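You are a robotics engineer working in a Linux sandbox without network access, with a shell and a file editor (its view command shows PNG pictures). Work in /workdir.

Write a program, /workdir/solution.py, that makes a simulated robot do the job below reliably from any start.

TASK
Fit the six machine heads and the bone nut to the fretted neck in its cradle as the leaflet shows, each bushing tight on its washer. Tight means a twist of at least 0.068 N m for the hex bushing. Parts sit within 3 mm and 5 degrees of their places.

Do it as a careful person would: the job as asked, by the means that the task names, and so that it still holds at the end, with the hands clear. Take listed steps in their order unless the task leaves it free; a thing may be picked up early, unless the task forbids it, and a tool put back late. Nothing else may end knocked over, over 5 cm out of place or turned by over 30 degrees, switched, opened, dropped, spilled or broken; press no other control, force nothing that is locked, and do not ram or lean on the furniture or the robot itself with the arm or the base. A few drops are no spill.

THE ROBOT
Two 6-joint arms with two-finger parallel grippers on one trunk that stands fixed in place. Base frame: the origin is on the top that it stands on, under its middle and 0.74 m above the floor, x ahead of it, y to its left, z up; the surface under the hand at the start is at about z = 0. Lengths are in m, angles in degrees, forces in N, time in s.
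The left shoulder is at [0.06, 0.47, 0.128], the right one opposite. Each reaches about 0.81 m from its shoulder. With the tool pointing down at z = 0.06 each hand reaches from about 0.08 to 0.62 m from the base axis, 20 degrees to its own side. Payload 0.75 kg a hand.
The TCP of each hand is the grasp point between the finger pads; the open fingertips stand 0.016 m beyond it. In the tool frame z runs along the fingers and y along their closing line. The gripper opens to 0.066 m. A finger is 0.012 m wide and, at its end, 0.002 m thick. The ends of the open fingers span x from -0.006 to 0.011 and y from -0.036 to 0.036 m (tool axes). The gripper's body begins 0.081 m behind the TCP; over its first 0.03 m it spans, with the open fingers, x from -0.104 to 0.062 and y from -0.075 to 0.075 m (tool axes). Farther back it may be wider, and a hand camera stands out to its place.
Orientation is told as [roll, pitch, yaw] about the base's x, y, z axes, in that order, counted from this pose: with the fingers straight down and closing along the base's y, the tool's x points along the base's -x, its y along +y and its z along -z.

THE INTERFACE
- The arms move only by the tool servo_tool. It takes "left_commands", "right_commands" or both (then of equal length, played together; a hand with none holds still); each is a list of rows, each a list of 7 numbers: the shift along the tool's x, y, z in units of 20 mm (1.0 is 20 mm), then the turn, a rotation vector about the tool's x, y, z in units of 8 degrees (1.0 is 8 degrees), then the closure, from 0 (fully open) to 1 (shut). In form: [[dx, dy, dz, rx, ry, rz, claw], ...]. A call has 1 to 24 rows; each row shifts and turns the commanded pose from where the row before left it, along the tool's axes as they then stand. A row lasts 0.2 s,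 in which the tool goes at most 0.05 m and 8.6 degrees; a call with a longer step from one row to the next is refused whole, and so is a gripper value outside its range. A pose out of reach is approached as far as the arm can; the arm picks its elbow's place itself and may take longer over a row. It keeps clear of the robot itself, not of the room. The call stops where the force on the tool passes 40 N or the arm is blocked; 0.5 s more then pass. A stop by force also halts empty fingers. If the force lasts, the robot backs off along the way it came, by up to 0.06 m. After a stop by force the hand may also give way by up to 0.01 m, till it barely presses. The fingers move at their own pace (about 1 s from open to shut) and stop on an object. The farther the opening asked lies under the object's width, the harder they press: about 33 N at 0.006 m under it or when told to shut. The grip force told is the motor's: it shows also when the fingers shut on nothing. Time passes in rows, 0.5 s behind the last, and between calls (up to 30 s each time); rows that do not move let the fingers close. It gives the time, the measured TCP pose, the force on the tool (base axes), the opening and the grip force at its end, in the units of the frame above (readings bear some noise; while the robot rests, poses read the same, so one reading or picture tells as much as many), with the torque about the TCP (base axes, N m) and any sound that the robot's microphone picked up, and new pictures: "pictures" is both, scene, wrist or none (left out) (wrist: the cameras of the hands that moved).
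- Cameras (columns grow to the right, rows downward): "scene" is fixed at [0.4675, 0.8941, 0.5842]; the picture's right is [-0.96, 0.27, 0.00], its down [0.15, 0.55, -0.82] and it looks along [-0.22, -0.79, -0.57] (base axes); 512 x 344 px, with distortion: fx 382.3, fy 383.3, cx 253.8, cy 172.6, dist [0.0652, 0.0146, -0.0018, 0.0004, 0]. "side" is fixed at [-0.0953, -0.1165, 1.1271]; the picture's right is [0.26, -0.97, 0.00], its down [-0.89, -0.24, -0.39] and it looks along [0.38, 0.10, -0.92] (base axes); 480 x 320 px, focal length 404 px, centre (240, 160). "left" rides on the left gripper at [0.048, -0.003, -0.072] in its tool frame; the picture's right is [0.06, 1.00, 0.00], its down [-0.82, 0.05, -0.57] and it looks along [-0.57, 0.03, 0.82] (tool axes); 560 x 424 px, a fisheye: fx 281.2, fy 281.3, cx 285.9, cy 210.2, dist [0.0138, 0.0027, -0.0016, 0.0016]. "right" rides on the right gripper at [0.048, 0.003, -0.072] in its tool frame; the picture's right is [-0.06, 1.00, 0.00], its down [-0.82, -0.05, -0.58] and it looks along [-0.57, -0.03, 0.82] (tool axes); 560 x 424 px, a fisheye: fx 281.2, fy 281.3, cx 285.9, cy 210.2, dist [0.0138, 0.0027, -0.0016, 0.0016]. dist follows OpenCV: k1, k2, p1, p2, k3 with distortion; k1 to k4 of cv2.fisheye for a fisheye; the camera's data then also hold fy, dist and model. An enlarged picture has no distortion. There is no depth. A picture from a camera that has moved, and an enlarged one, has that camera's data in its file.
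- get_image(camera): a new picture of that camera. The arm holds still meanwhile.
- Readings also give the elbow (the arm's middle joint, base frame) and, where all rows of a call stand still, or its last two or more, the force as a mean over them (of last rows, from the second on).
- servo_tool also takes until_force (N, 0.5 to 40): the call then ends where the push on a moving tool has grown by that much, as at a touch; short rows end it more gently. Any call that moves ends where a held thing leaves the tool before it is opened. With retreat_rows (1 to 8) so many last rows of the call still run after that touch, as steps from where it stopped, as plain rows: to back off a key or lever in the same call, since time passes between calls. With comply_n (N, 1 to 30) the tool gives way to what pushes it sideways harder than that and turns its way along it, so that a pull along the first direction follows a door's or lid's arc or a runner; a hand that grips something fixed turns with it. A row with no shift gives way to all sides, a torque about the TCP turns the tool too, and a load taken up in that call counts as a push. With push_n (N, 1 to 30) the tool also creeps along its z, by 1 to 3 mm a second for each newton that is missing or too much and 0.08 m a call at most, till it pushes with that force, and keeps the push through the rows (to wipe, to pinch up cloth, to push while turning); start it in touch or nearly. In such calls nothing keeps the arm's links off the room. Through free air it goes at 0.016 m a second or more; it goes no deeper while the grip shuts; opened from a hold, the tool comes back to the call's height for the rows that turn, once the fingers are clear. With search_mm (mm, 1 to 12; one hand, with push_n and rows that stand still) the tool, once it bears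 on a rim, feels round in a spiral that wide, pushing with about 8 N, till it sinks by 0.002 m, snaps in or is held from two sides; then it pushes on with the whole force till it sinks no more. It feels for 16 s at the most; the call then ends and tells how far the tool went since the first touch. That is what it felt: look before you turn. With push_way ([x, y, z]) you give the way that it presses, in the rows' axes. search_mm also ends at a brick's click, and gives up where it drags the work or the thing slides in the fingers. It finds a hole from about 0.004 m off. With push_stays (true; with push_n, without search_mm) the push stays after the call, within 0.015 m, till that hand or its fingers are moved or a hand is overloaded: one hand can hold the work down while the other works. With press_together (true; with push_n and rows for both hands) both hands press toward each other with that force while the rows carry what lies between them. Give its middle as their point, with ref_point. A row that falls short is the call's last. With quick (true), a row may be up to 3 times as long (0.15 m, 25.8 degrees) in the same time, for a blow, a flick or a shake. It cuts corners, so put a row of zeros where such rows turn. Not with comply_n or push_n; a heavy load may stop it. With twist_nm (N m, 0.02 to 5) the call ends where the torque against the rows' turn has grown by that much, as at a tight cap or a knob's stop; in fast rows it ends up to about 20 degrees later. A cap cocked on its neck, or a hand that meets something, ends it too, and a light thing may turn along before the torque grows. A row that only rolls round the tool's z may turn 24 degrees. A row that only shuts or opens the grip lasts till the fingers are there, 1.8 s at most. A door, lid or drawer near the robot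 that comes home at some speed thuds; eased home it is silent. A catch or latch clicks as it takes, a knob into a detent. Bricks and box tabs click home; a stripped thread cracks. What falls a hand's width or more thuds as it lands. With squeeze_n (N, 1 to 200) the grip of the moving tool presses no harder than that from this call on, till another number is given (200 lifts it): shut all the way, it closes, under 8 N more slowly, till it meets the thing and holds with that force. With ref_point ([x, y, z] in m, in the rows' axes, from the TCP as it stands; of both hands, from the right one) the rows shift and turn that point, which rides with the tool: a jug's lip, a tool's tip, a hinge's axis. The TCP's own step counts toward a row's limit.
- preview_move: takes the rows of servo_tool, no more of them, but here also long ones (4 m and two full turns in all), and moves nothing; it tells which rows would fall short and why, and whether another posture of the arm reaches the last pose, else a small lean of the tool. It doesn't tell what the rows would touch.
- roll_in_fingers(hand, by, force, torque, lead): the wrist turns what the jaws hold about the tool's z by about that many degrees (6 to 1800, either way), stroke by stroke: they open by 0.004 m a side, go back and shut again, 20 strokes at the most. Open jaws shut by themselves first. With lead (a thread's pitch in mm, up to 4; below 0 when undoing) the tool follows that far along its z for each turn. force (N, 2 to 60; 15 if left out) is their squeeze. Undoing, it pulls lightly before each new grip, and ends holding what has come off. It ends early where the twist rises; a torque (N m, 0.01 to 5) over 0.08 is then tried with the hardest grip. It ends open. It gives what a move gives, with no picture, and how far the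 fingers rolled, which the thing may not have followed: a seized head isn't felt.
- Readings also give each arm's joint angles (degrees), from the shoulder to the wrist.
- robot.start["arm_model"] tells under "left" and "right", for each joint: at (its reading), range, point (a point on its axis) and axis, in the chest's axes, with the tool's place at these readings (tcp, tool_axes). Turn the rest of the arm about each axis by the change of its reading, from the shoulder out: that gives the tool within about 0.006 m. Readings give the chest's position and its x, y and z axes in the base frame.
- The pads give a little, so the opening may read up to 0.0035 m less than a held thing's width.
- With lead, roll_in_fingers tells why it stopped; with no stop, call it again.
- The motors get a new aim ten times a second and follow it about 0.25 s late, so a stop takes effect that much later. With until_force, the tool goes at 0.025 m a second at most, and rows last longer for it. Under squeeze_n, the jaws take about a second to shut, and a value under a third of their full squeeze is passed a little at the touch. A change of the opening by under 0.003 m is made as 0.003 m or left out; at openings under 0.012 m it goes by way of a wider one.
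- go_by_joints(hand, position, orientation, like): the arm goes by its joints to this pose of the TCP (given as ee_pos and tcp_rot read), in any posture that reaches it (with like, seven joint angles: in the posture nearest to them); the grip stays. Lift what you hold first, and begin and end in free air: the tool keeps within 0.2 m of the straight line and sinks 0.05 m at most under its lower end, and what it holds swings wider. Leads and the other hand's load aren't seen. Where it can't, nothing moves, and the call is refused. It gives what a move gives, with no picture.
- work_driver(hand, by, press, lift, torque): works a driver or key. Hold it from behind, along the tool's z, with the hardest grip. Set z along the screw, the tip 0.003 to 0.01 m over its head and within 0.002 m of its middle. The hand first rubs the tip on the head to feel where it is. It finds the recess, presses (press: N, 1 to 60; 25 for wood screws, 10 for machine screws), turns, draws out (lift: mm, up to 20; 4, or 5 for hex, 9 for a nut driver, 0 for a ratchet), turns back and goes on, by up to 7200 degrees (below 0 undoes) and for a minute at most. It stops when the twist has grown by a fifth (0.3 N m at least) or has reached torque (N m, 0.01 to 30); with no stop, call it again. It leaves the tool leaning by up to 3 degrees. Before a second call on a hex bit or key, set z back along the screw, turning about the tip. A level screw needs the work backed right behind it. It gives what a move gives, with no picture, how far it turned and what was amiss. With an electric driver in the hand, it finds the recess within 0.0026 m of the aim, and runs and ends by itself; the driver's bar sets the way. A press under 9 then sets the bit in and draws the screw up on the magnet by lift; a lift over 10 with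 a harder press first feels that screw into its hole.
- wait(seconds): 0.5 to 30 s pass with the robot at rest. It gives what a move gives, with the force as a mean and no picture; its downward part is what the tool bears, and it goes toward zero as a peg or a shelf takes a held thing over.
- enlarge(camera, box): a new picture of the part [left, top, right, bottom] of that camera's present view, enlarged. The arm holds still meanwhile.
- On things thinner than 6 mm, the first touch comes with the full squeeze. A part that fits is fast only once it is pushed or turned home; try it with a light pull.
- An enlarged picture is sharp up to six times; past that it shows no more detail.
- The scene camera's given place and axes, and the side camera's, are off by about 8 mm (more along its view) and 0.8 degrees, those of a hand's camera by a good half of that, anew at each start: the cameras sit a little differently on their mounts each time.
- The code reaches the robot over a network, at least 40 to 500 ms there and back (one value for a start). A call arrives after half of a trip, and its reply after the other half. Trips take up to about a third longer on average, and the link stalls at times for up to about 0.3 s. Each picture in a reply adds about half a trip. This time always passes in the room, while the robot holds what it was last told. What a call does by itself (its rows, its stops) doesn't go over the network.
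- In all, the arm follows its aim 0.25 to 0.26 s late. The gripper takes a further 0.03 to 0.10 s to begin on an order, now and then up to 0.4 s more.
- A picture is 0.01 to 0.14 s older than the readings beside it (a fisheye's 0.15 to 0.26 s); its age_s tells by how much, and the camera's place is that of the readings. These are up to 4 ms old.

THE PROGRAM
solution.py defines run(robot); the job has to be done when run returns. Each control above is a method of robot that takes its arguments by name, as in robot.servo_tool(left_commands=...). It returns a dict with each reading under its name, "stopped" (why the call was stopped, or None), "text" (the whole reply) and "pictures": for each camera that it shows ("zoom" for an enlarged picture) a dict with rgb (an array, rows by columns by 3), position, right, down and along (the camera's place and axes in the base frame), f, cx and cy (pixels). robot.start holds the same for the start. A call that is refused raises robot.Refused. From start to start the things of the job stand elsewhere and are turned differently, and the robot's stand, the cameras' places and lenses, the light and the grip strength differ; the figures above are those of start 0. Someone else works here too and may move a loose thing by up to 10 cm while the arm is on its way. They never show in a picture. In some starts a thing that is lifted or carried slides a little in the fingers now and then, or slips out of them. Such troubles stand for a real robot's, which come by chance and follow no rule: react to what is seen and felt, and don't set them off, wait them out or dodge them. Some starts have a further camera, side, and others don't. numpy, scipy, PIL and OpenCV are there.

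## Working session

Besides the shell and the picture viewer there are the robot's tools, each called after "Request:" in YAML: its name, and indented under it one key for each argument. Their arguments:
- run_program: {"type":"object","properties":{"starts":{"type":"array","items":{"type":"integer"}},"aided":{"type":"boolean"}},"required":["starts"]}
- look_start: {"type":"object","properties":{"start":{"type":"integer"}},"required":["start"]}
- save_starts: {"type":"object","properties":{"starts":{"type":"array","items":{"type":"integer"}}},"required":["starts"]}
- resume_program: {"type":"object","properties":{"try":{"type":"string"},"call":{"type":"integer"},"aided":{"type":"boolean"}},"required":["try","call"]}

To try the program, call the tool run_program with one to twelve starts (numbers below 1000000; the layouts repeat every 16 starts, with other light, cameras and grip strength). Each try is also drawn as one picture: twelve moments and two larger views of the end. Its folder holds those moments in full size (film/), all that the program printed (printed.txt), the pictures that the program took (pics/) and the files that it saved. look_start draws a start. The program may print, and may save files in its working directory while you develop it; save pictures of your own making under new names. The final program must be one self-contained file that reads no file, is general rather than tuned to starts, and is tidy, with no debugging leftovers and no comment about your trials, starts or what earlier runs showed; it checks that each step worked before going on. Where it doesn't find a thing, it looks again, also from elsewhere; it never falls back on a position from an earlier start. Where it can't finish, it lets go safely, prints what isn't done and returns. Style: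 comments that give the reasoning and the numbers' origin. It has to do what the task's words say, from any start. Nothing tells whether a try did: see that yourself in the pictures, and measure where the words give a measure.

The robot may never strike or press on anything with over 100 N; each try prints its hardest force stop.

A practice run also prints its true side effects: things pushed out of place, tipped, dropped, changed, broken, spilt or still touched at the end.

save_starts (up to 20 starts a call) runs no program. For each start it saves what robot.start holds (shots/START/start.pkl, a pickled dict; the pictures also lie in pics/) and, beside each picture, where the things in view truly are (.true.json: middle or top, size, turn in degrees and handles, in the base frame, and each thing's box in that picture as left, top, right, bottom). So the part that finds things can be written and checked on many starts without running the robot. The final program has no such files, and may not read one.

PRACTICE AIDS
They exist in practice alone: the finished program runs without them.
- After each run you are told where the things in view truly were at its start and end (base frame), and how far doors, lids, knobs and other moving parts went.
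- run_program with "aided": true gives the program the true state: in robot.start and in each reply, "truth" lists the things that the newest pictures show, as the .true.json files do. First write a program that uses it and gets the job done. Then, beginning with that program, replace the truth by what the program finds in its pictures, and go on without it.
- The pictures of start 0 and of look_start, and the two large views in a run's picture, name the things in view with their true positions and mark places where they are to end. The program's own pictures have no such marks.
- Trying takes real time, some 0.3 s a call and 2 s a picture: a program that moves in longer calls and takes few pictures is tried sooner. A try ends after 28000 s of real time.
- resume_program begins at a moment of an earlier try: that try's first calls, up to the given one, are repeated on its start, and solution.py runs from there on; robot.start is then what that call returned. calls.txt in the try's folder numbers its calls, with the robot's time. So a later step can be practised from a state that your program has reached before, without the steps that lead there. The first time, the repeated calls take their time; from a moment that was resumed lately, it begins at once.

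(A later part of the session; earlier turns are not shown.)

```bash
cd /workdir; ls; wc -l dev/*.py; ls runs
```

```text
dev
mk.sh
pics
runs
shots
solution.py
start0
tmp
   80 dev/a_base.py
  330 dev/b_vision.py
  175 dev/c_arm.py
  142 dev/d_parts.py
   57 dev/dbg.py
   45 dev/e_calib.py
  165 dev/f_find.py
  125 dev/g_bench.py
   79 dev/h_plan.py
  194 dev/i_hands.py
  127 dev/j_job.py
   33 dev/kin.py
   10 dev/mont.py
    6 dev/show.py
   78 dev/y_note.py
 1646 total
002_start1
003_start0
004_start0
005_start0
005_start1
005_start2
005_start3
006_start0
007_start1
007_start2
007_start3
007_start4
007_start5
007_start6
008_start2
008_start3
009_start2
009_start3
010_start2
011_start0
011_start1
011_start4
011_start7
011_start8
011_start9
012_start10
012_start11
012_start8
013_start10
013_start12
013_start13
```

```bash
cd /workdir; cat dev/a_base.py dev/b_vision.py
```

```text
import copy
import functools

import cv2
import numpy as np
from scipy.optimize import least_squares
from scipy.spatial import ConvexHull
from scipy.spatial.transform import Rotation

# Lengths are in mm and poses are 4 x 4 matrices throughout; only the calls to the robot use metres.
X, Y, Z = np.eye(3)
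DOWN = np.diag([-1.0, 1.0, -1.0])  # the tool's axes at roll = pitch = yaw = 0


class Failed(Exception):
    """A step that cannot be done."""


class Mishap(Exception):
    """An attempt that went wrong; the step can be tried again."""


def unit(v):
    return np.asarray(v, float) / np.linalg.norm(v)


def turn(axis, degrees=None):
    """Rotation matrix about an axis, or from a rotation vector in radians."""
    vector = np.asarray(axis, float) if degrees is None else unit(axis) * np.radians(degrees)
    return cv2.Rodrigues(vector)[0]


def turn_vector(rotation):
    return Rotation.from_matrix(rotation).as_rotvec()


def pose(place=(0, 0, 0), rotation=np.eye(3)):
    result = np.eye(4)
    result[:3, :3], result[:3, 3] = rotation, place
    return result


def inverse(frame):
    return pose(-frame[:3, :3].T @ frame[:3, 3], frame[:3, :3].T)


def apply(frame, points):
    return np.asarray(points, float) @ frame[:3, :3].T + frame[:3, 3]


def shifted(frame, shift):
    return pose(frame[:3, 3] + shift, frame[:3, :3])


def square_up(rotation):
    u, _, v = np.linalg.svd(rotation)
    return u @ v


def between(a, b, part):
    swing = turn_vector(b[:3, :3] @ a[:3, :3].T)
    return pose(a[:3, 3] + part * (b[:3, 3] - a[:3, 3]), turn(swing * part) @ a[:3, :3])


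def gap(a, b):
    """Distance and angle (degrees) between two poses."""
    return np.linalg.norm(a[:3, 3] - b[:3, 3]), np.degrees(np.linalg.norm(turn_vector(a[:3, :3] @ b[:3, :3].T)))


def heading(vector):
    return np.degrees(np.arctan2(vector[1], vector[0]))


def wrap(degrees, period=360.0):
    return (degrees + period / 2) % period - period / 2


def tool_axes(yaw, lean=0.0):
    """Fingers down, the camera looking toward the heading yaw; a positive lean swings the fingertips that way."""
    return turn(Z, yaw) @ turn(Y, -lean) @ DOWN


# ---------------------------------------------------------------- pictures and shapes

class View:
    """One picture with its lens, and the camera's pose in the frame that the caller works in."""

    def __init__(self, picture, frame=None):
        self.rgb = np.asarray(picture["rgb"])
        self.told = pose(1000 * np.asarray(picture["position"]),
                         square_up(np.array([picture["right"], picture["down"], picture["along"]]).T))
        self.frame = self.told if frame is None else frame
        self.focal = np.array([picture["f"], picture.get("fy", picture["f"])])
        self.centre = np.array([picture["cx"], picture["cy"]])
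        self.fisheye = picture.get("model") == "fisheye"
        self.dist = np.asarray(picture.get("dist", np.zeros(4)), float)
        self.size = np.array(self.rgb.shape[1::-1])
        self.blurred, self.sloped = {}, {}

    def pixels(self, local):
        """Pixels of points given in the camera's own axes."""
        local = np.asarray(local, float)
        if self.fisheye:
            side = np.hypot(local[..., 0], local[..., 1]) + 1e-9
            angle = np.arctan2(side, local[..., 2])
            flat = local[..., :2] * (angle * np.polyval(np.r_[self.dist[::-1], 1], angle ** 2) / side)[..., None]
        else:
            flat = local[..., :2] / np.maximum(local[..., 2:], 1e-3)
        return flat * self.focal + self.centre

    def project(self, points):
        return self.pixels(apply(inverse(self.frame), points))

    def rays(self, pixels):
        flat = (np.asarray(pixels, float) - self.centre) / self.focal
        if self.fisheye:
            bent = np.linalg.norm(flat, axis=-1, keepdims=True) + 1e-9
            angle = bent
            for _ in range(4):
                angle = bent / np.polyval(np.r_[self.dist[::-1], 1], angle ** 2)
            local = np.concatenate([flat / bent * np.sin(angle), np.cos(angle)], axis=-1)
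        else:
            local = np.concatenate([flat, np.ones_like(flat[..., :1])], axis=-1)
        return local / np.linalg.norm(local, axis=-1, keepdims=True) @ self.frame[:3, :3].T

    def on_level(self, pixels, height):
        rays, eye = self.rays(pixels), self.frame[:3, 3]
        return eye + rays * (height - eye[2]) / np.minimum(rays[..., 2:], -1e-3)

    def holds(self, pixels, margin=0):
        return np.all((pixels >= margin) & (pixels <= self.size - 1 - margin), axis=-1)

    def tones(self, blur):
        """Log colours: an edge then has the same step under any exposure."""
        if blur not in self.blurred:
            self.blurred[blur] = cv2.GaussianBlur(np.log(self.rgb.astype(np.float32) + 25), (0, 0), blur)
        return self.blurred[blur]

    def slopes(self, blur):
        """The tones' slopes to the right and downward, scaled to the height of the step that makes them."""
        if blur not in self.sloped:
            self.sloped[blur] = [cv2.Sobel(self.tones(blur), cv2.CV_32F, dx, 1 - dx, scale=1.8 * np.hypot(blur, 1) / 8)
                                 for dx in (1, 0)]
        return self.sloped[blur]


def sample(image, pixels):
    pixels = np.asarray(pixels, np.float32)
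    flat = pixels.reshape(pixels.shape[0], -1, 2)
    values = cv2.remap(image, flat[..., 0], flat[..., 1], cv2.INTER_LINEAR, borderMode=cv2.BORDER_REPLICATE)
    return values.reshape(pixels.shape[:-1] + image.shape[2:])


def circle(radius, height, at=(0, 0), sides=32):
    angle = np.arange(sides) * 2 * np.pi / sides
    return np.c_[at[0] + radius * np.cos(angle), at[1] + radius * np.sin(angle), np.full(sides, float(height))]


def oblong(half_x, half_y, radius, height, at=(0, 0)):
    """Outline of a rectangle with rounded corners."""
    steps = np.linspace(0, np.pi / 2, 6) if radius else np.zeros(1)
    corners = [np.c_[sx * (half_x - radius) + radius * np.cos(steps + k * np.pi / 2),
                     sy * (half_y - radius) + radius * np.sin(steps + k * np.pi / 2)]
               for k, (sx, sy) in enumerate([(1, 1), (-1, 1), (-1, -1), (1, -1)])]
    outline = np.vstack(corners) + at
    return np.c_[outline, np.full(len(outline), float(height))]


class Solid:
    """The convex body between two outlines with equally many corners."""

    def __init__(self, low, high):
        self.low, self.high = np.asarray(low, float), np.asarray(high, float)
        self.middle = (self.low.mean(0) + self.high.mean(0)) / 2
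        ahead = np.roll(self.low + self.high, -1, 0) - (self.low + self.high)
        normals = [np.cross(ahead, self.high - self.low)]
        normals += [np.cross(ring - ring.mean(0), np.roll(ring, -1, 0) - ring.mean(0)).sum(0)[None]
                    for ring in (self.low, self.high)]
        self.normals = np.vstack(normals)
        self.normals /= np.linalg.norm(self.normals, axis=1, keepdims=True)
        anchors = np.vstack([self.low, self.low[:1], self.high[:1]])
        self.normals *= np.sign(np.sum((anchors - self.middle) * self.normals, axis=1))[:, None]
        self.limits = np.sum(anchors * self.normals, axis=1)

    def moved(self, frame):
        return Solid(apply(frame, self.low), apply(frame, self.high))

    def shrunk(self, by):
        smaller = copy.copy(self)
        smaller.limits = self.limits - by
        return smaller

    def hides(self, points, eye, grow=-0.03):
        """Which of the lines of sight from the points to the eye pass through the body."""
        room = self.limits + grow - points @ self.normals.T
        rate = (eye - points) @ self.normals.T
        reach = room / np.where(np.abs(rate) < 1e-9, 1e-9, rate)
        enter = np.where(rate <= -1e-9, reach, 0).max(1)
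        leave = np.where(rate > -1e-9, reach, 1).min(1)
        return enter < leave

    def clearance(self, points):
        """A lower bound of the points' distance from the body, below 0 inside it."""
        return (points @ self.normals.T - self.limits).max(-1)

    def upright_edges(self, eye):
        """The edges between the outlines that show: sharp ones and those on the silhouette."""
        sides, facing = self.normals[:-2], self.normals[:-2] @ eye > self.limits[:-2]
        sharp = np.sum(sides * np.roll(sides, 1, 0), axis=1) < np.cos(np.radians(28))
        chosen = sharp | (facing != np.roll(facing, 1))
        return np.stack([self.low[chosen], self.high[chosen]], axis=1)


def segments(line, closed=True):
    line = np.asarray(line, float)
    pairs = np.stack([line, np.roll(line, -1, 0)], axis=1)
    return pairs if closed else pairs[:-1]


class Shape:
    """What a part shows of itself: solids, which also hide what is behind them, and lines on their surface.

    Blocks only hide. A line may have a facing: it then shows only to an eye on that side.
    """

    def __init__(self, solids=(), lines=(), facings=(), blocks=()):
        self.solids, self.lines, self.facings, self.blocks = list(solids), list(lines), list(facings), list(blocks)

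    def draw(self, pairs, facing=(0, 0, 0)):
        pairs = np.asarray(pairs, float).reshape(-1, 2, 3)
        self.lines.append(pairs)
        self.facings.append(np.broadcast_to(np.asarray(facing, float), (len(pairs), 3)))
        return self

    def stack(self, outlines, drawn=None):
        """Adds the solids between successive outlines; drawn tells which outlines are edges (all, if left out)."""
        self.solids += [Solid(a, b) for a, b in zip(outlines, outlines[1:])]
        for k in range(len(outlines)) if drawn is None else drawn:
            self.draw(segments(outlines[k]))
        return self

    def hollow(self, outlines, skip=None):
        """Adds the outlines of a recess, from the rim down: each shows where the wall above it faces the eye."""
        for k, ring in enumerate(outlines):
            pairs = segments(ring)
            facing = np.zeros((len(pairs), 3))
            if k:
                facing = np.cross(pairs[:, 1] - pairs[:, 0], ring - outlines[k - 1])
                facing *= np.sign(np.sum(facing[:, :2] * (ring.mean(0) - pairs.mean(1))[:, :2], axis=1))[:, None]
            keep = np.ones(len(pairs), bool) if skip is None else ~skip(pairs)
            self.draw(pairs[keep], facing[keep])
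        return self

    def moved(self, frame):
        return Shape([s.moved(frame) for s in self.solids], [apply(frame, line) for line in self.lines],
                     [facing @ frame[:3, :3].T for facing in self.facings], [s.moved(frame) for s in self.blocks])

    def __add__(self, other):
        return Shape(self.solids + other.solids, self.lines + other.lines, self.facings + other.facings,
                     self.blocks + other.blocks)

    def bodies(self):
        return self.solids + self.blocks

    def corners(self):
        return np.vstack([line.reshape(-1, 3) for line in self.lines])

    def edges(self, eye, step):
        """Points about step apart on the edges that the eye sees, and the edges' directions there."""
        pairs = np.vstack(self.lines)
        pairs = pairs[np.sum(np.vstack(self.facings) * (eye - pairs[:, 0]), axis=1) >= 0]
        pairs = np.vstack([pairs] + [solid.upright_edges(eye) for solid in self.solids])
        along = pairs[:, 1] - pairs[:, 0]
        length = np.linalg.norm(along, axis=1) + 1e-9
        ends = np.cumsum(length)
        marks = np.arange(step / 2, ends[-1], step)
        index = np.searchsorted(ends, marks)
        points = pairs[index, 1] - along[index] * ((ends[index] - marks) / length[index])[:, None]
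        seen = np.ones(len(points), bool)
        for solid in self.bodies():
            seen[seen] = ~solid.hides(points[seen], eye)
        return points[seen], (along / length[:, None])[index[seen]]


# ---------------------------------------------------------------- fitting a shape's edges to pictures

EDGE_STEP = 0.035  # the least step in log colour that counts as an edge; the grain makes about 0.01


class Trace:
    """The visible edge points of a shape in one view, and the edges of the picture found across them."""

    def __init__(self, view, shape, frame, screens, spacing=7.0):
        self.view = view
        eye = view.frame[:3, 3]
        local_eye = apply(inverse(frame), eye)
        self.scale = view.focal[0] / np.linalg.norm(local_eye - shape.corners().mean(0))  # pixels a mm
        points, along = shape.edges(local_eye, spacing / self.scale)
        world = apply(frame, points)
        keep = view.holds(view.project(world), 4) & (apply(inverse(view.frame), world)[:, 2] > 20)
        for solid in screens:
            keep[keep] = ~solid.hides(world[keep], eye, grow=0.4)
        points, along, world = points[keep], along[keep], world[keep]
        self.pixels = view.project(world)
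        tangent = view.project(apply(frame, points + 0.05 * along)) - self.pixels
        length = np.linalg.norm(tangent, axis=1)
        keep = length > 0.01 * self.scale  # an edge seen end on tells nothing
        self.points, self.pixels = points[keep], self.pixels[keep]
        self.tangent = tangent[keep] / length[keep, None]
        self.normal = self.tangent[:, ::-1] * [1, -1]

    def search(self, reach):
        """Keeps the offsets and strengths of the four best edges within reach pixels across each point."""
        stride = max(0.5, reach / 16)
        blur = float(np.clip(round(stride * 2) / 2, 1.0, 3.0))
        offsets = np.arange(-18, 19) * stride
        spots = (self.pixels[:, None, None] + offsets[None, :, None, None] * self.normal[:, None, None]
                 + np.array([-2.5, 0, 2.5])[None, None, :, None] * self.tangent[:, None, None])
        profile = sample(self.view.tones(blur), spots).mean(2)
        slope = np.linalg.norm(profile[:, 2:] - profile[:, :-2], axis=2) / (2 * stride) * 1.8 * np.hypot(blur, 1)
        before, here, after = slope[:, :-2], slope[:, 1:-1], slope[:, 2:]
        peak = np.where((here >= before) & (here > after), here, 0)
        place = offsets[2:-2] + stride * np.clip((after - before) / (4 * here - 2 * before - 2 * after + 1e-9), -1, 1)
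        best = np.argsort(-np.minimum(peak, 0.25) * np.exp(-(place / reach) ** 2) - 0.01 * peak, axis=1)[:, :4]
        self.offsets, self.strength = np.take_along_axis(place, best, 1), np.take_along_axis(peak, best, 1)

    def misses(self, frame, width):
        """Each point's distance in pixels from the edges within about width of it, and how much that counts.

        Chamfers make parallel edges, so all near ones pull at first; as width shrinks, the nearest is left.
        """
        moved = np.sum((self.view.project(apply(frame, self.points)) - self.pixels) * self.normal, axis=1)
        miss = moved[:, None] - self.offsets
        pull = np.clip((self.strength - 0.5 * EDGE_STEP) / (4 * EDGE_STEP), 0, 1) * np.exp(-0.5 * (miss / width) ** 2)
        total = pull.sum(1) + 1e-9
        return np.sum(pull * miss, axis=1) / total, total / (total + 0.25)

    def rates(self, frame, pivot):
        """How the points' distances change with a shift of the part and a turn about the pivot."""
        world = apply(frame, self.points)
        here = self.view.project(world)
        shift = np.stack([np.sum((self.view.project(world + 0.01 * axis) - here) * self.normal, axis=1) / 0.01
                          for axis in (X, Y, Z)], axis=1)
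        return np.c_[shift, np.cross(world - pivot, shift)]

    def best_shift(self, reach, steps=22):
        """The shift in the picture, up to reach pixels, that lays most points on edges, and their share."""
        stride = max(1.5, reach / steps)
        line = np.arange(-reach, reach + stride / 2, stride)
        shifts = np.stack(np.meshgrid(line, line), axis=-1).reshape(-1, 2)
        some = slice(None, None, max(1, len(self.pixels) // 160))
        spots = self.pixels[some, None] + shifts[None]
        across = [sample(slope, spots) for slope in self.view.slopes(float(np.clip(round(stride), 1.0, 4.0)))]
        normal, tangent = self.normal[some, None], self.tangent[some, None]
        square = np.linalg.norm(across[0] * normal[..., :1] + across[1] * normal[..., 1:], axis=2)
        askew = np.linalg.norm(across[0] * tangent[..., :1] + across[1] * tangent[..., 1:], axis=2)
        score = (np.tanh(np.maximum(square - askew, 0) / (3 * EDGE_STEP)) * self.view.holds(spots)).mean(0)
        best = np.argmax(score * (1 - 0.15 * np.sum(shifts ** 2, axis=1) / reach ** 2))
        return shifts[best], score[best]


class Fit:
    def __init__(self, frame, share=0.0, count=0, spread=None):
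        self.frame, self.share, self.count = frame, share, count
        self.spread = np.eye(6) * 1e4 if spread is None else spread  # covariance of shift and turn


def fit(views, shape, guess, slack, screens=None, hunt=0.0, reach=1.5, start=None):
    """The pose of a shape that lays its edges on those of the pictures.

    slack: how far the guess may be off, as three mm and three degrees along the work axes.
    screens: for each view, the solids that may hide the shape. hunt, reach: mm of the coarse and the fine search.
    """
    screens = screens or [[] for _ in views]
    middle = shape.corners().mean(0)
    firmness = np.diag(1 / np.r_[slack[:3], np.radians(slack[3:])] ** 2)
    frame = guess if start is None else start
    if hunt:
        trace = Trace(views[0], shape, frame, screens[0])
        if len(trace.points) < 12:
            return Fit(frame)
        shift, _ = trace.best_shift(hunt * trace.scale)
        eye, spot = views[0].frame[:3, 3], trace.pixels.mean(0)
        frame = shifted(frame, (views[0].rays(spot + shift) - views[0].rays(spot))
                        * np.linalg.norm(apply(frame, trace.points.mean(0)) - eye))
    for stage in (1.0, 0.6, 0.35, 0.2, 0.1, 0.0):
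        traces = [Trace(view, shape, frame, screen) for view, screen in zip(views, screens)]
        traces = [trace for trace in traces if len(trace.points) >= 6]
        if not traces:
            return Fit(frame)
        widths = [max(1.1, 0.6 * stage * reach * trace.scale) for trace in traces]
        for trace, width in zip(traces, widths):
            trace.search(max(6.0, 3 * width))
        for _ in range(5):
            pivot = apply(frame, middle)
            off = np.r_[pivot - apply(guess, middle), turn_vector(frame[:3, :3] @ guess[:3, :3].T)]
            matrix, pull, near = firmness.copy(), firmness @ off, []
            for trace, width in zip(traces, widths):
                miss, weight = trace.misses(frame, width)
                near.append(weight / 0.8)
                # Neighbouring points err together, so each counts as if it were 1.4 widths unsure.
                weight = weight / (1.4 * width) ** 2
                rates = trace.rates(frame, pivot)
                matrix += rates.T @ (rates * weight[:, None])
                pull += rates.T @ (miss * weight)
            step = -1.3 * np.linalg.solve(matrix, pull)
            swing = turn(step[3:])
            frame = pose(pivot + step[:3] + swing @ (frame[:3, 3] - pivot), swing @ frame[:3, :3])
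    near = np.concatenate(near)
    return Fit(frame, near.mean(), len(near), np.linalg.inv(matrix))
```

```bash
cd /workdir; cat dev/c_arm.py dev/d_parts.py
```

```text
# ---------------------------------------------------------------- the arms

OPEN = 66.0  # the gripper's widest opening
ELBOW_LEAD = np.degrees(np.arctan2(60, 300))  # the elbow stands 60 mm ahead of the upper arm's 300 mm line
# The joints' ranges with some degrees to spare. The wrist only bends down, and keeps off its straight, singular pose.
LOWEST = np.array([-170.0, -95, 6, -130, 14, -168])
HIGHEST = np.array([170.0, 66, 170, 130, 122, 168])
# How many degrees friction makes each joint trail its command, from the waist to the roll (measured on the arm).
SLACK = np.array([0.15, 0.62, 0.43, 0.24, 0.29, 0.12])


class Arm:
    """One arm. Its joints are waist, shoulder, elbow, forearm roll, wrist bend and tool roll, in degrees."""

    def __init__(self, robot, side):
        self.robot, self.side = robot, side
        model = robot.start["arm_model"][side]
        points = 1000 * np.array(model["point"])
        self.shoulder = points[1] + 1000 * np.array(robot.start["chest position"])
        self.upper, self.fore, self.hand = (np.linalg.norm(a - b) for a, b in (
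            (points[3], points[1]), (points[5], points[3]), (1000 * np.array(model["tcp"]), points[5])))
        self.offsets = np.zeros(6)  # true joint angles less the read ones
        self.note(robot.start)
        self.lens = View(robot.start["pictures"][side])
        self.eye = inverse(self.read) @ self.lens.told  # the camera in the tool's frame
        self.aim = self.joints.copy()  # where the command is believed to stand
        self.sides = np.zeros(6)  # the way that each joint went last
        self.claw = max(0.0, 1 - self.opening / OPEN)

    def note(self, reply):
        self.reply = reply
        axes = Rotation.from_euler("xyz", reply[self.side + "_tcp_rot"], degrees=True).as_matrix() @ DOWN
        self.read = pose(1000 * np.array(reply[self.side + "_ee_pos"]), axes)
        self.joints = self.angles(self.read)
        self.opening = 1000 * reply[self.side + "_grip_width"]
        self.force = np.array(reply[self.side + "_ft_force"])

    def links(self, joints):
        """The tool's pose, and each joint's axis and a point on it."""
        waist = turn(Z, joints[0])
        elbow = self.shoulder + self.upper * waist @ turn(Y, joints[1] + ELBOW_LEAD)[:, 2]
        forearm = waist @ turn(Y, joints[1] + joints[2])
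        wrist = elbow + self.fore * forearm[:, 2]
        rolled = forearm @ turn(Z, joints[3])
        tool = rolled @ turn(Y, joints[4]) @ turn(Z, joints[5])
        axes = np.array([Z, waist[:, 1], waist[:, 1], forearm[:, 2], rolled[:, 1], tool[:, 2]])
        return pose(wrist + self.hand * tool[:, 2], tool), axes, np.array([self.shoulder] * 2 + [elbow] + [wrist] * 3)

    def forward(self, joints):
        return self.links(joints)[0]

    def rates(self, joints, point):
        """The shift of a point of the hand and the hand's turn (radians) for one degree of each joint."""
        _, axes, points = self.links(joints)
        return np.radians(np.vstack([np.cross(axes, point - points).T, axes.T]))

    def angles(self, tool):
        """The joints for a pose of the tool; beyond its reach the elbow comes out straight, below its range."""
        wrist = tool[:3, 3] - self.hand * tool[:3, 2] - self.shoulder
        waist = heading(wrist)
        bend = np.arccos(np.clip((wrist @ wrist - self.upper ** 2 - self.fore ** 2) / (2 * self.upper * self.fore), -1, 1))
        upper = np.arctan2(np.hypot(*wrist[:2]), wrist[2]) - np.arctan2(self.fore * np.sin(bend), self.upper + self.fore * np.cos(bend))
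        rest = (turn(Z, waist) @ turn(Y, np.degrees(upper + bend))).T @ tool[:3, :3]
        elbow = np.degrees(bend) + ELBOW_LEAD if bend > 0 else 0.0
        return np.array([waist, np.degrees(upper) - ELBOW_LEAD, elbow, heading(rest[:2, 2]),
                         np.degrees(np.arccos(np.clip(rest[2, 2], -1, 1))), heading([-rest[2, 0], rest[2, 1]])])

    @property
    def tool(self):
        return self.forward(self.joints + self.offsets)

    def joints_for(self, tool):
        return self.angles(tool) - self.offsets

    def reaches(self, tool):
        joints = self.joints_for(tool)
        return bool(np.all((joints >= LOWEST) & (joints <= HIGHEST)))

    def send(self, path, rest=0, **options):
        """Leads the command through a list of joint angles, a row each, and tells why it stopped, if it did."""
        rows, last = [], self.forward(self.aim)
        for joints in path:
            here = self.forward(joints)
            step = inverse(last) @ here
            rows.append([*(step[:3, 3] / 20), *(np.degrees(turn_vector(step[:3, :3])) / 8), self.claw])
            last = here
        rows += [[0.0] * 6 + [self.claw]] * rest
        for first in range(0, len(rows), 24):
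            commands = {self.side + "_commands": np.array(rows[first:first + 24]).tolist()}
            self.note(self.robot.servo_tool(**commands, **options))
            if self.reply["stopped"]:
                self.aim, self.sides = self.joints.copy(), np.zeros(6)
                return self.reply["stopped"]
        if len(path):
            self.aim = np.array(path[-1])
        return None

    def follow(self, tools, step=45.0, **options):
        """Moves the joints through poses of the tool in rows of step mm at most, leading each joint by its slack."""
        before, last, path, aim = self.joints, self.joints, [], self.aim
        for goal in map(self.joints_for, tools):
            self.sides = np.where(np.abs(goal - last) > 0.15, np.sign(goal - last), self.sides)
            lead = goal + SLACK * self.sides
            count = 1
            while True:
                part = np.linspace(aim, lead, count + 1)
                frames = [self.forward(joints) for joints in part]
                excess = max(np.max(np.divide(gap(a, b), (step, 8.3))) for a, b in zip(frames, frames[1:]))
                if excess <= 1:
                    break
                count = max(count + 1, int(count * excess))
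            path += list(part[1:])
            last, aim = goal, lead
        stop = self.send(path, **options)
        if not stop:
            # Rows are relative, so errors in the belief would add up; but a joint that ran trails by just its slack.
            self.aim = np.where(np.abs(self.joints - before) > 2, self.joints + SLACK * self.sides, self.aim)
        return stop

    def nudge(self, point, shift):
        """Shifts a point of the hand, given in the tool's frame, by the first three joints alone: the wrist's stick most."""
        rates = self.rates(self.joints + self.offsets, apply(self.tool, point))[:3]
        change = np.r_[np.linalg.solve(rates[:, :3], shift), 0, 0, 0]
        sides = np.where(np.abs(change) * np.linalg.norm(rates, axis=0) > 0.3, np.sign(change), self.sides)
        aim = self.aim + change + 0.5 * SLACK * (sides - self.sides)
        self.sides = sides
        return self.send(np.linspace(self.aim, aim, 2 + int(np.linalg.norm(shift) / 6))[1:])

    def settle(self, point, goal, wide, high, tries=8):
        """Brings a point of the hand within wide and high mm of the goal. Each try lands about 0.5 mm off, by chance."""
        for attempt in range(tries):
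            miss, ease = goal - apply(self.tool, point), 1 + 0.06 * attempt
            if np.linalg.norm(miss[:2]) < wide * ease and abs(miss[2]) < high * ease:
                return None
            stop = self.nudge(point, 0.8 * miss)
            if stop:
                return stop

    def over(self, tool, point, height):
        """The pose with a point of the hand that much higher and the wrist's joints the same."""
        joints, goal = self.angles(tool), apply(tool, point) + Z * height
        for _ in range(3):
            here = apply(self.forward(joints), point)
            joints[:3] += np.linalg.solve(self.rates(joints, here)[:3, :3], goal - here)
        return self.forward(joints)

    def set_opening(self, width, **options):
        self.claw = float(np.clip(1 - width / OPEN, 0, 1))
        self.send([], rest=1, **options)

    def screens(self):
        """The fingers, as far as they stand in the camera's way."""
        return [solid.moved(self.tool) for solid in finger_solids(self.opening, 85)]

    def sights(self, point):
        """Whether a point shows in this hand's picture as it stands."""
        self.lens.frame = self.tool @ self.eye
        return bool(self.lens.holds(self.lens.project(point), 10))

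    def look(self, point=None, radius=None):
        """The whole picture of this hand's camera, or an enlarged one of the ball about a point."""
        self.lens.frame = self.tool @ self.eye
        if point is None:
            return View(self.robot.get_image(camera=self.side)["pictures"][self.side], self.lens.frame)
        half = np.clip(radius / np.linalg.norm(point - self.lens.frame[:3, 3]) * self.lens.focal[0], 30, 150)
        middle = np.clip(self.lens.project(point), half, self.lens.size - half)
        box = [int(corner) for corner in np.r_[middle - half, middle + half]]
        return View(self.robot.enlarge(camera=self.side, box=box)["pictures"]["zoom"], self.lens.frame)

    def viewpoint(self, point, distance, yaw, lean=0.0, off=15.0):
        """The tool's pose in which the camera sees the point from that far, off degrees ahead of the fingers' way."""
        axes = tool_axes(yaw, lean)
        return pose(point - axes @ (distance * turn(Y, -off)[:, 2] + self.eye[:3, 3]), axes)


# ---------------------------------------------------------------- the shapes, as measured in close-up pictures

TIP = 16.0  # the fingertips stand this far beyond the TCP
PAD = 3.75  # and their middle this far along the tool's x
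NEST_TOP = 27.0
POSTS = [np.array([x, y, 0.0]) for y in (-40, 0, 40) for x in (-20, 20)]  # about the middle of the nest and of the holes


def finger_solids(opening, length):
    """The last mm of the fingers: 10 by 1.5 mm at the tip, wider and thicker farther up."""
    def outline(side, up):
        xs = (PAD - 5 - 0.361 * up, PAD + 5 + 0.19 * up)
        ys = (side * (opening / 2 - 0.12 + 0.106 * up), side * (opening / 2 + 1.37 + 0.476 * up))
        return [[xs[i], ys[k], TIP - up] for i, k in ((0, 0), (1, 0), (1, 1), (0, 1))]
    return [Solid(outline(side, 0), outline(side, length)) for side in (-1, 1)]


def finger_shape(opening):
    solids = finger_solids(opening, 30)
    return Shape(solids).draw([segments(solid.low) for solid in solids])


def block_points(xs, ys, zs, step):
    lines = [np.linspace(low, high, 2 + int((high - low) / step)) for low, high in (xs, ys, zs)]
    points = np.stack(np.meshgrid(*lines), axis=-1).reshape(-1, 3)
    return points[((points == points.min(0)) | (points == points.max(0))).any(1)]


# The rail, the camera, the gripper's motor and the wrist, each with 5 mm to spare.
HAND_BODY = np.vstack([block_points(*spans, 18) for spans in (
    ((-38, 38), (-80, 80), (-103, -68)), ((33, 67), (-20, 20), (-105, -64)), ((-109, -35), (-31, 31), (-140, -90)),
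    ((-40, 40), (-40, 40), (-250, -140)))])


@functools.lru_cache(None)
def hand_points(opening):
    """Points all over the hand at a whole number of mm of opening, closer together toward the fingertips."""
    points = [HAND_BODY]
    for up in (0.01, 2, 4, 7, 10, 14, 19, 25, 32, 40, 50, 61, 72):
        for finger in finger_solids(opening, up):
            low, high = finger.high.min(0), finger.high.max(0) + X * up / 7  # the fingers bulge toward the camera
            points.append(block_points(*zip(low, high), 5 + up / 8))
    return np.unique(np.vstack(points), axis=0)


def head_shape():
    """Origin under the post; the button points along x."""
    shape = Shape().stack([oblong(11, 10, 3.2, 0), oblong(11, 10, 3.2, 9.75), oblong(9.8, 8.8, 2, 11)])
    post = [(4.7, 11), (4.7, 14.3), (3, 16.5), (3, 32.9), (2.25, 35), (3, 37), (3, 38.6), (2, 40)]
    shape.stack([circle(radius, height) for radius, height in post], drawn=[0, 7])
    shape.stack([oblong(7, 9, 5.2, 2.9, (30, -4)), oblong(7, 9, 5.2, 7, (30, -4)), oblong(6, 8, 4.2, 8, (30, -4))])
    stem = [circle(1.75, x, (-4, 5), 16)[:, [2, 0, 1]] for x in (11, 23)]
    return shape.stack(stem, drawn=[])


def bushing_shape():
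    """Origin under the hex, which is 10 mm across its flats; the thread points along -z."""
    shape = Shape().stack([circle(5.77, 0, sides=6), circle(5.77, 4.5, sides=6)])
    shape.stack([circle(3.45, -8.45), circle(3.75, -8.15), circle(3.75, 0)], drawn=[0])
    return shape.draw(segments(circle(3.3, 4.55)))


def washer_shape():
    """Origin in the middle of its underside."""
    shape = Shape(blocks=[Solid(circle(7.4, 0.1), circle(6.5, 1.4))])
    return shape.draw([segments(circle(radius, height)) for radius, height in ((7.5, 0.1), (6.6, 1.5), (4.95, 1.5))])


def nest_shape():
    """Origin in the middle of the nest's top, y toward the near end of the cradle."""
    shape = Shape().draw(segments(oblong(39, 66.1, 3.3, 0)))
    foot = segments(oblong(39, 66.1, 3.3, -13))
    shape.draw(foot, np.cross(foot[:, 1] - foot[:, 0], Z))
    for x, y, _ in POSTS:
        side = np.sign(x)
        groove = y - 4 * side

        def in_groove(pairs):
            return (np.abs(pairs[:, :, 1].mean(1) - groove) < 5) & (side * pairs[:, :, 0].mean(1) > 28)
        shape.hollow([oblong(11.7, 10.75, 2.7, height, (x, y)) for height in (-0.3, -5.4)], in_groove)
        shape.draw([[[31.7 * side, groove + d, -0.4], [39 * side, groove + d, -0.4]] for d in (-3.73, 3.73)])
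    return shape.draw(segments([[-51.7, -200, -13.2], [-51.7, 86.8, -13.2], [51.7, 86.8, -13.2], [51.7, -200, -13.2]], False))


def ends_of(rows, height):
    """The outline of a body that is symmetric about y, from (half width, y) pairs."""
    return np.array([[x, y, height] for x, y in rows] + [[-x, y, height] for x, y in rows[::-1] if x], float)


def box(half_x, ys, zs):
    return Solid(*(ends_of([(half_x, y) for y in ys], z) for z in zs))


HEADSTOCK = [(22, -84), (26.9, -72), (35.3, -60), (36.3, 63.2), (22, 74.2), (0, 81)]
HEADSTOCK_TOP, FRETBOARD_TOP = 14.0, 28.15
SLOT = np.array([0, -98.9, 24.1])  # the middle of the nut slot's floor; the slot is 5.67 mm wide
HEEL = -572.0


def neck_half_width(y):
    return np.interp(y, [HEEL, SLOT[1]], [28, 20.65])


def neck_shape():
    """Origin on the back, amid the six holes; y points to the headstock's tip."""
    top = ends_of(HEADSTOCK, HEADSTOCK_TOP)
    shape = Shape(blocks=[Solid(ends_of(HEADSTOCK[2:], 0), ends_of(HEADSTOCK[2:], HEADSTOCK_TOP - 0.1))])
    shape.draw(segments(top, False)).draw([segments(circle(5.05, HEADSTOCK_TOP, post)) for post in POSTS])
    for near, far in ((-89.85, -96.07), (-101.74, -150)):
        rows = [(neck_half_width(y), y) for y in (far, near)]
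        shape.blocks.append(Solid(ends_of(rows, 22.5), ends_of(rows, FRETBOARD_TOP - 0.1)))
        shape.draw(segments(ends_of(rows, FRETBOARD_TOP), far > -100))
    return shape


def fretboard_shape(near, far):
    """The fretboard's edges and frets between two places along the neck; the scale is 648 mm."""
    shape = Shape().draw([[[side * neck_half_width(y), y, FRETBOARD_TOP] for y in (near, far)] for side in (-1, 1)])
    for y in -101.74 - 648 * (1 - 2 ** (-np.arange(1, 22) / 12)):
        if far < y < near:
            shape.draw([[[side * (neck_half_width(y) - 1), y + d, FRETBOARD_TOP + 0.3] for side in (-1, 1)] for d in (-1.08, 1.08)])
    return shape


def nut_shape():
    """Origin in the middle of its underside, x along it; six string slots cross its top."""
    shape = Shape().stack([oblong(21, 2.49, 0.64, 0.3), oblong(21, 2.49, 0.64, 9.4)])
    return shape.draw([[[x + d, y, 9.95] for y in (-2.3, 2.3)] for x in np.arange(-17.5, 18, 7) for d in (-0.45, 0.45)], Z)


PEGS = [np.array([-19.85, y, 17.0]) for y in np.arange(-85, 86, 34)]  # where the washers rest on the strip


def strip_shape():
    return Shape().stack([oblong(38, 105, 1, 0), oblong(38, 105, 1, 8.06)])


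def leaflet_shape():
    """Origin under the left end of its lower edge; it leans back along x."""
    return Shape().draw(segments([[0, -424, 4], [0, 0, 4], [147, 0, 266], [147, -424, 266]]))
```

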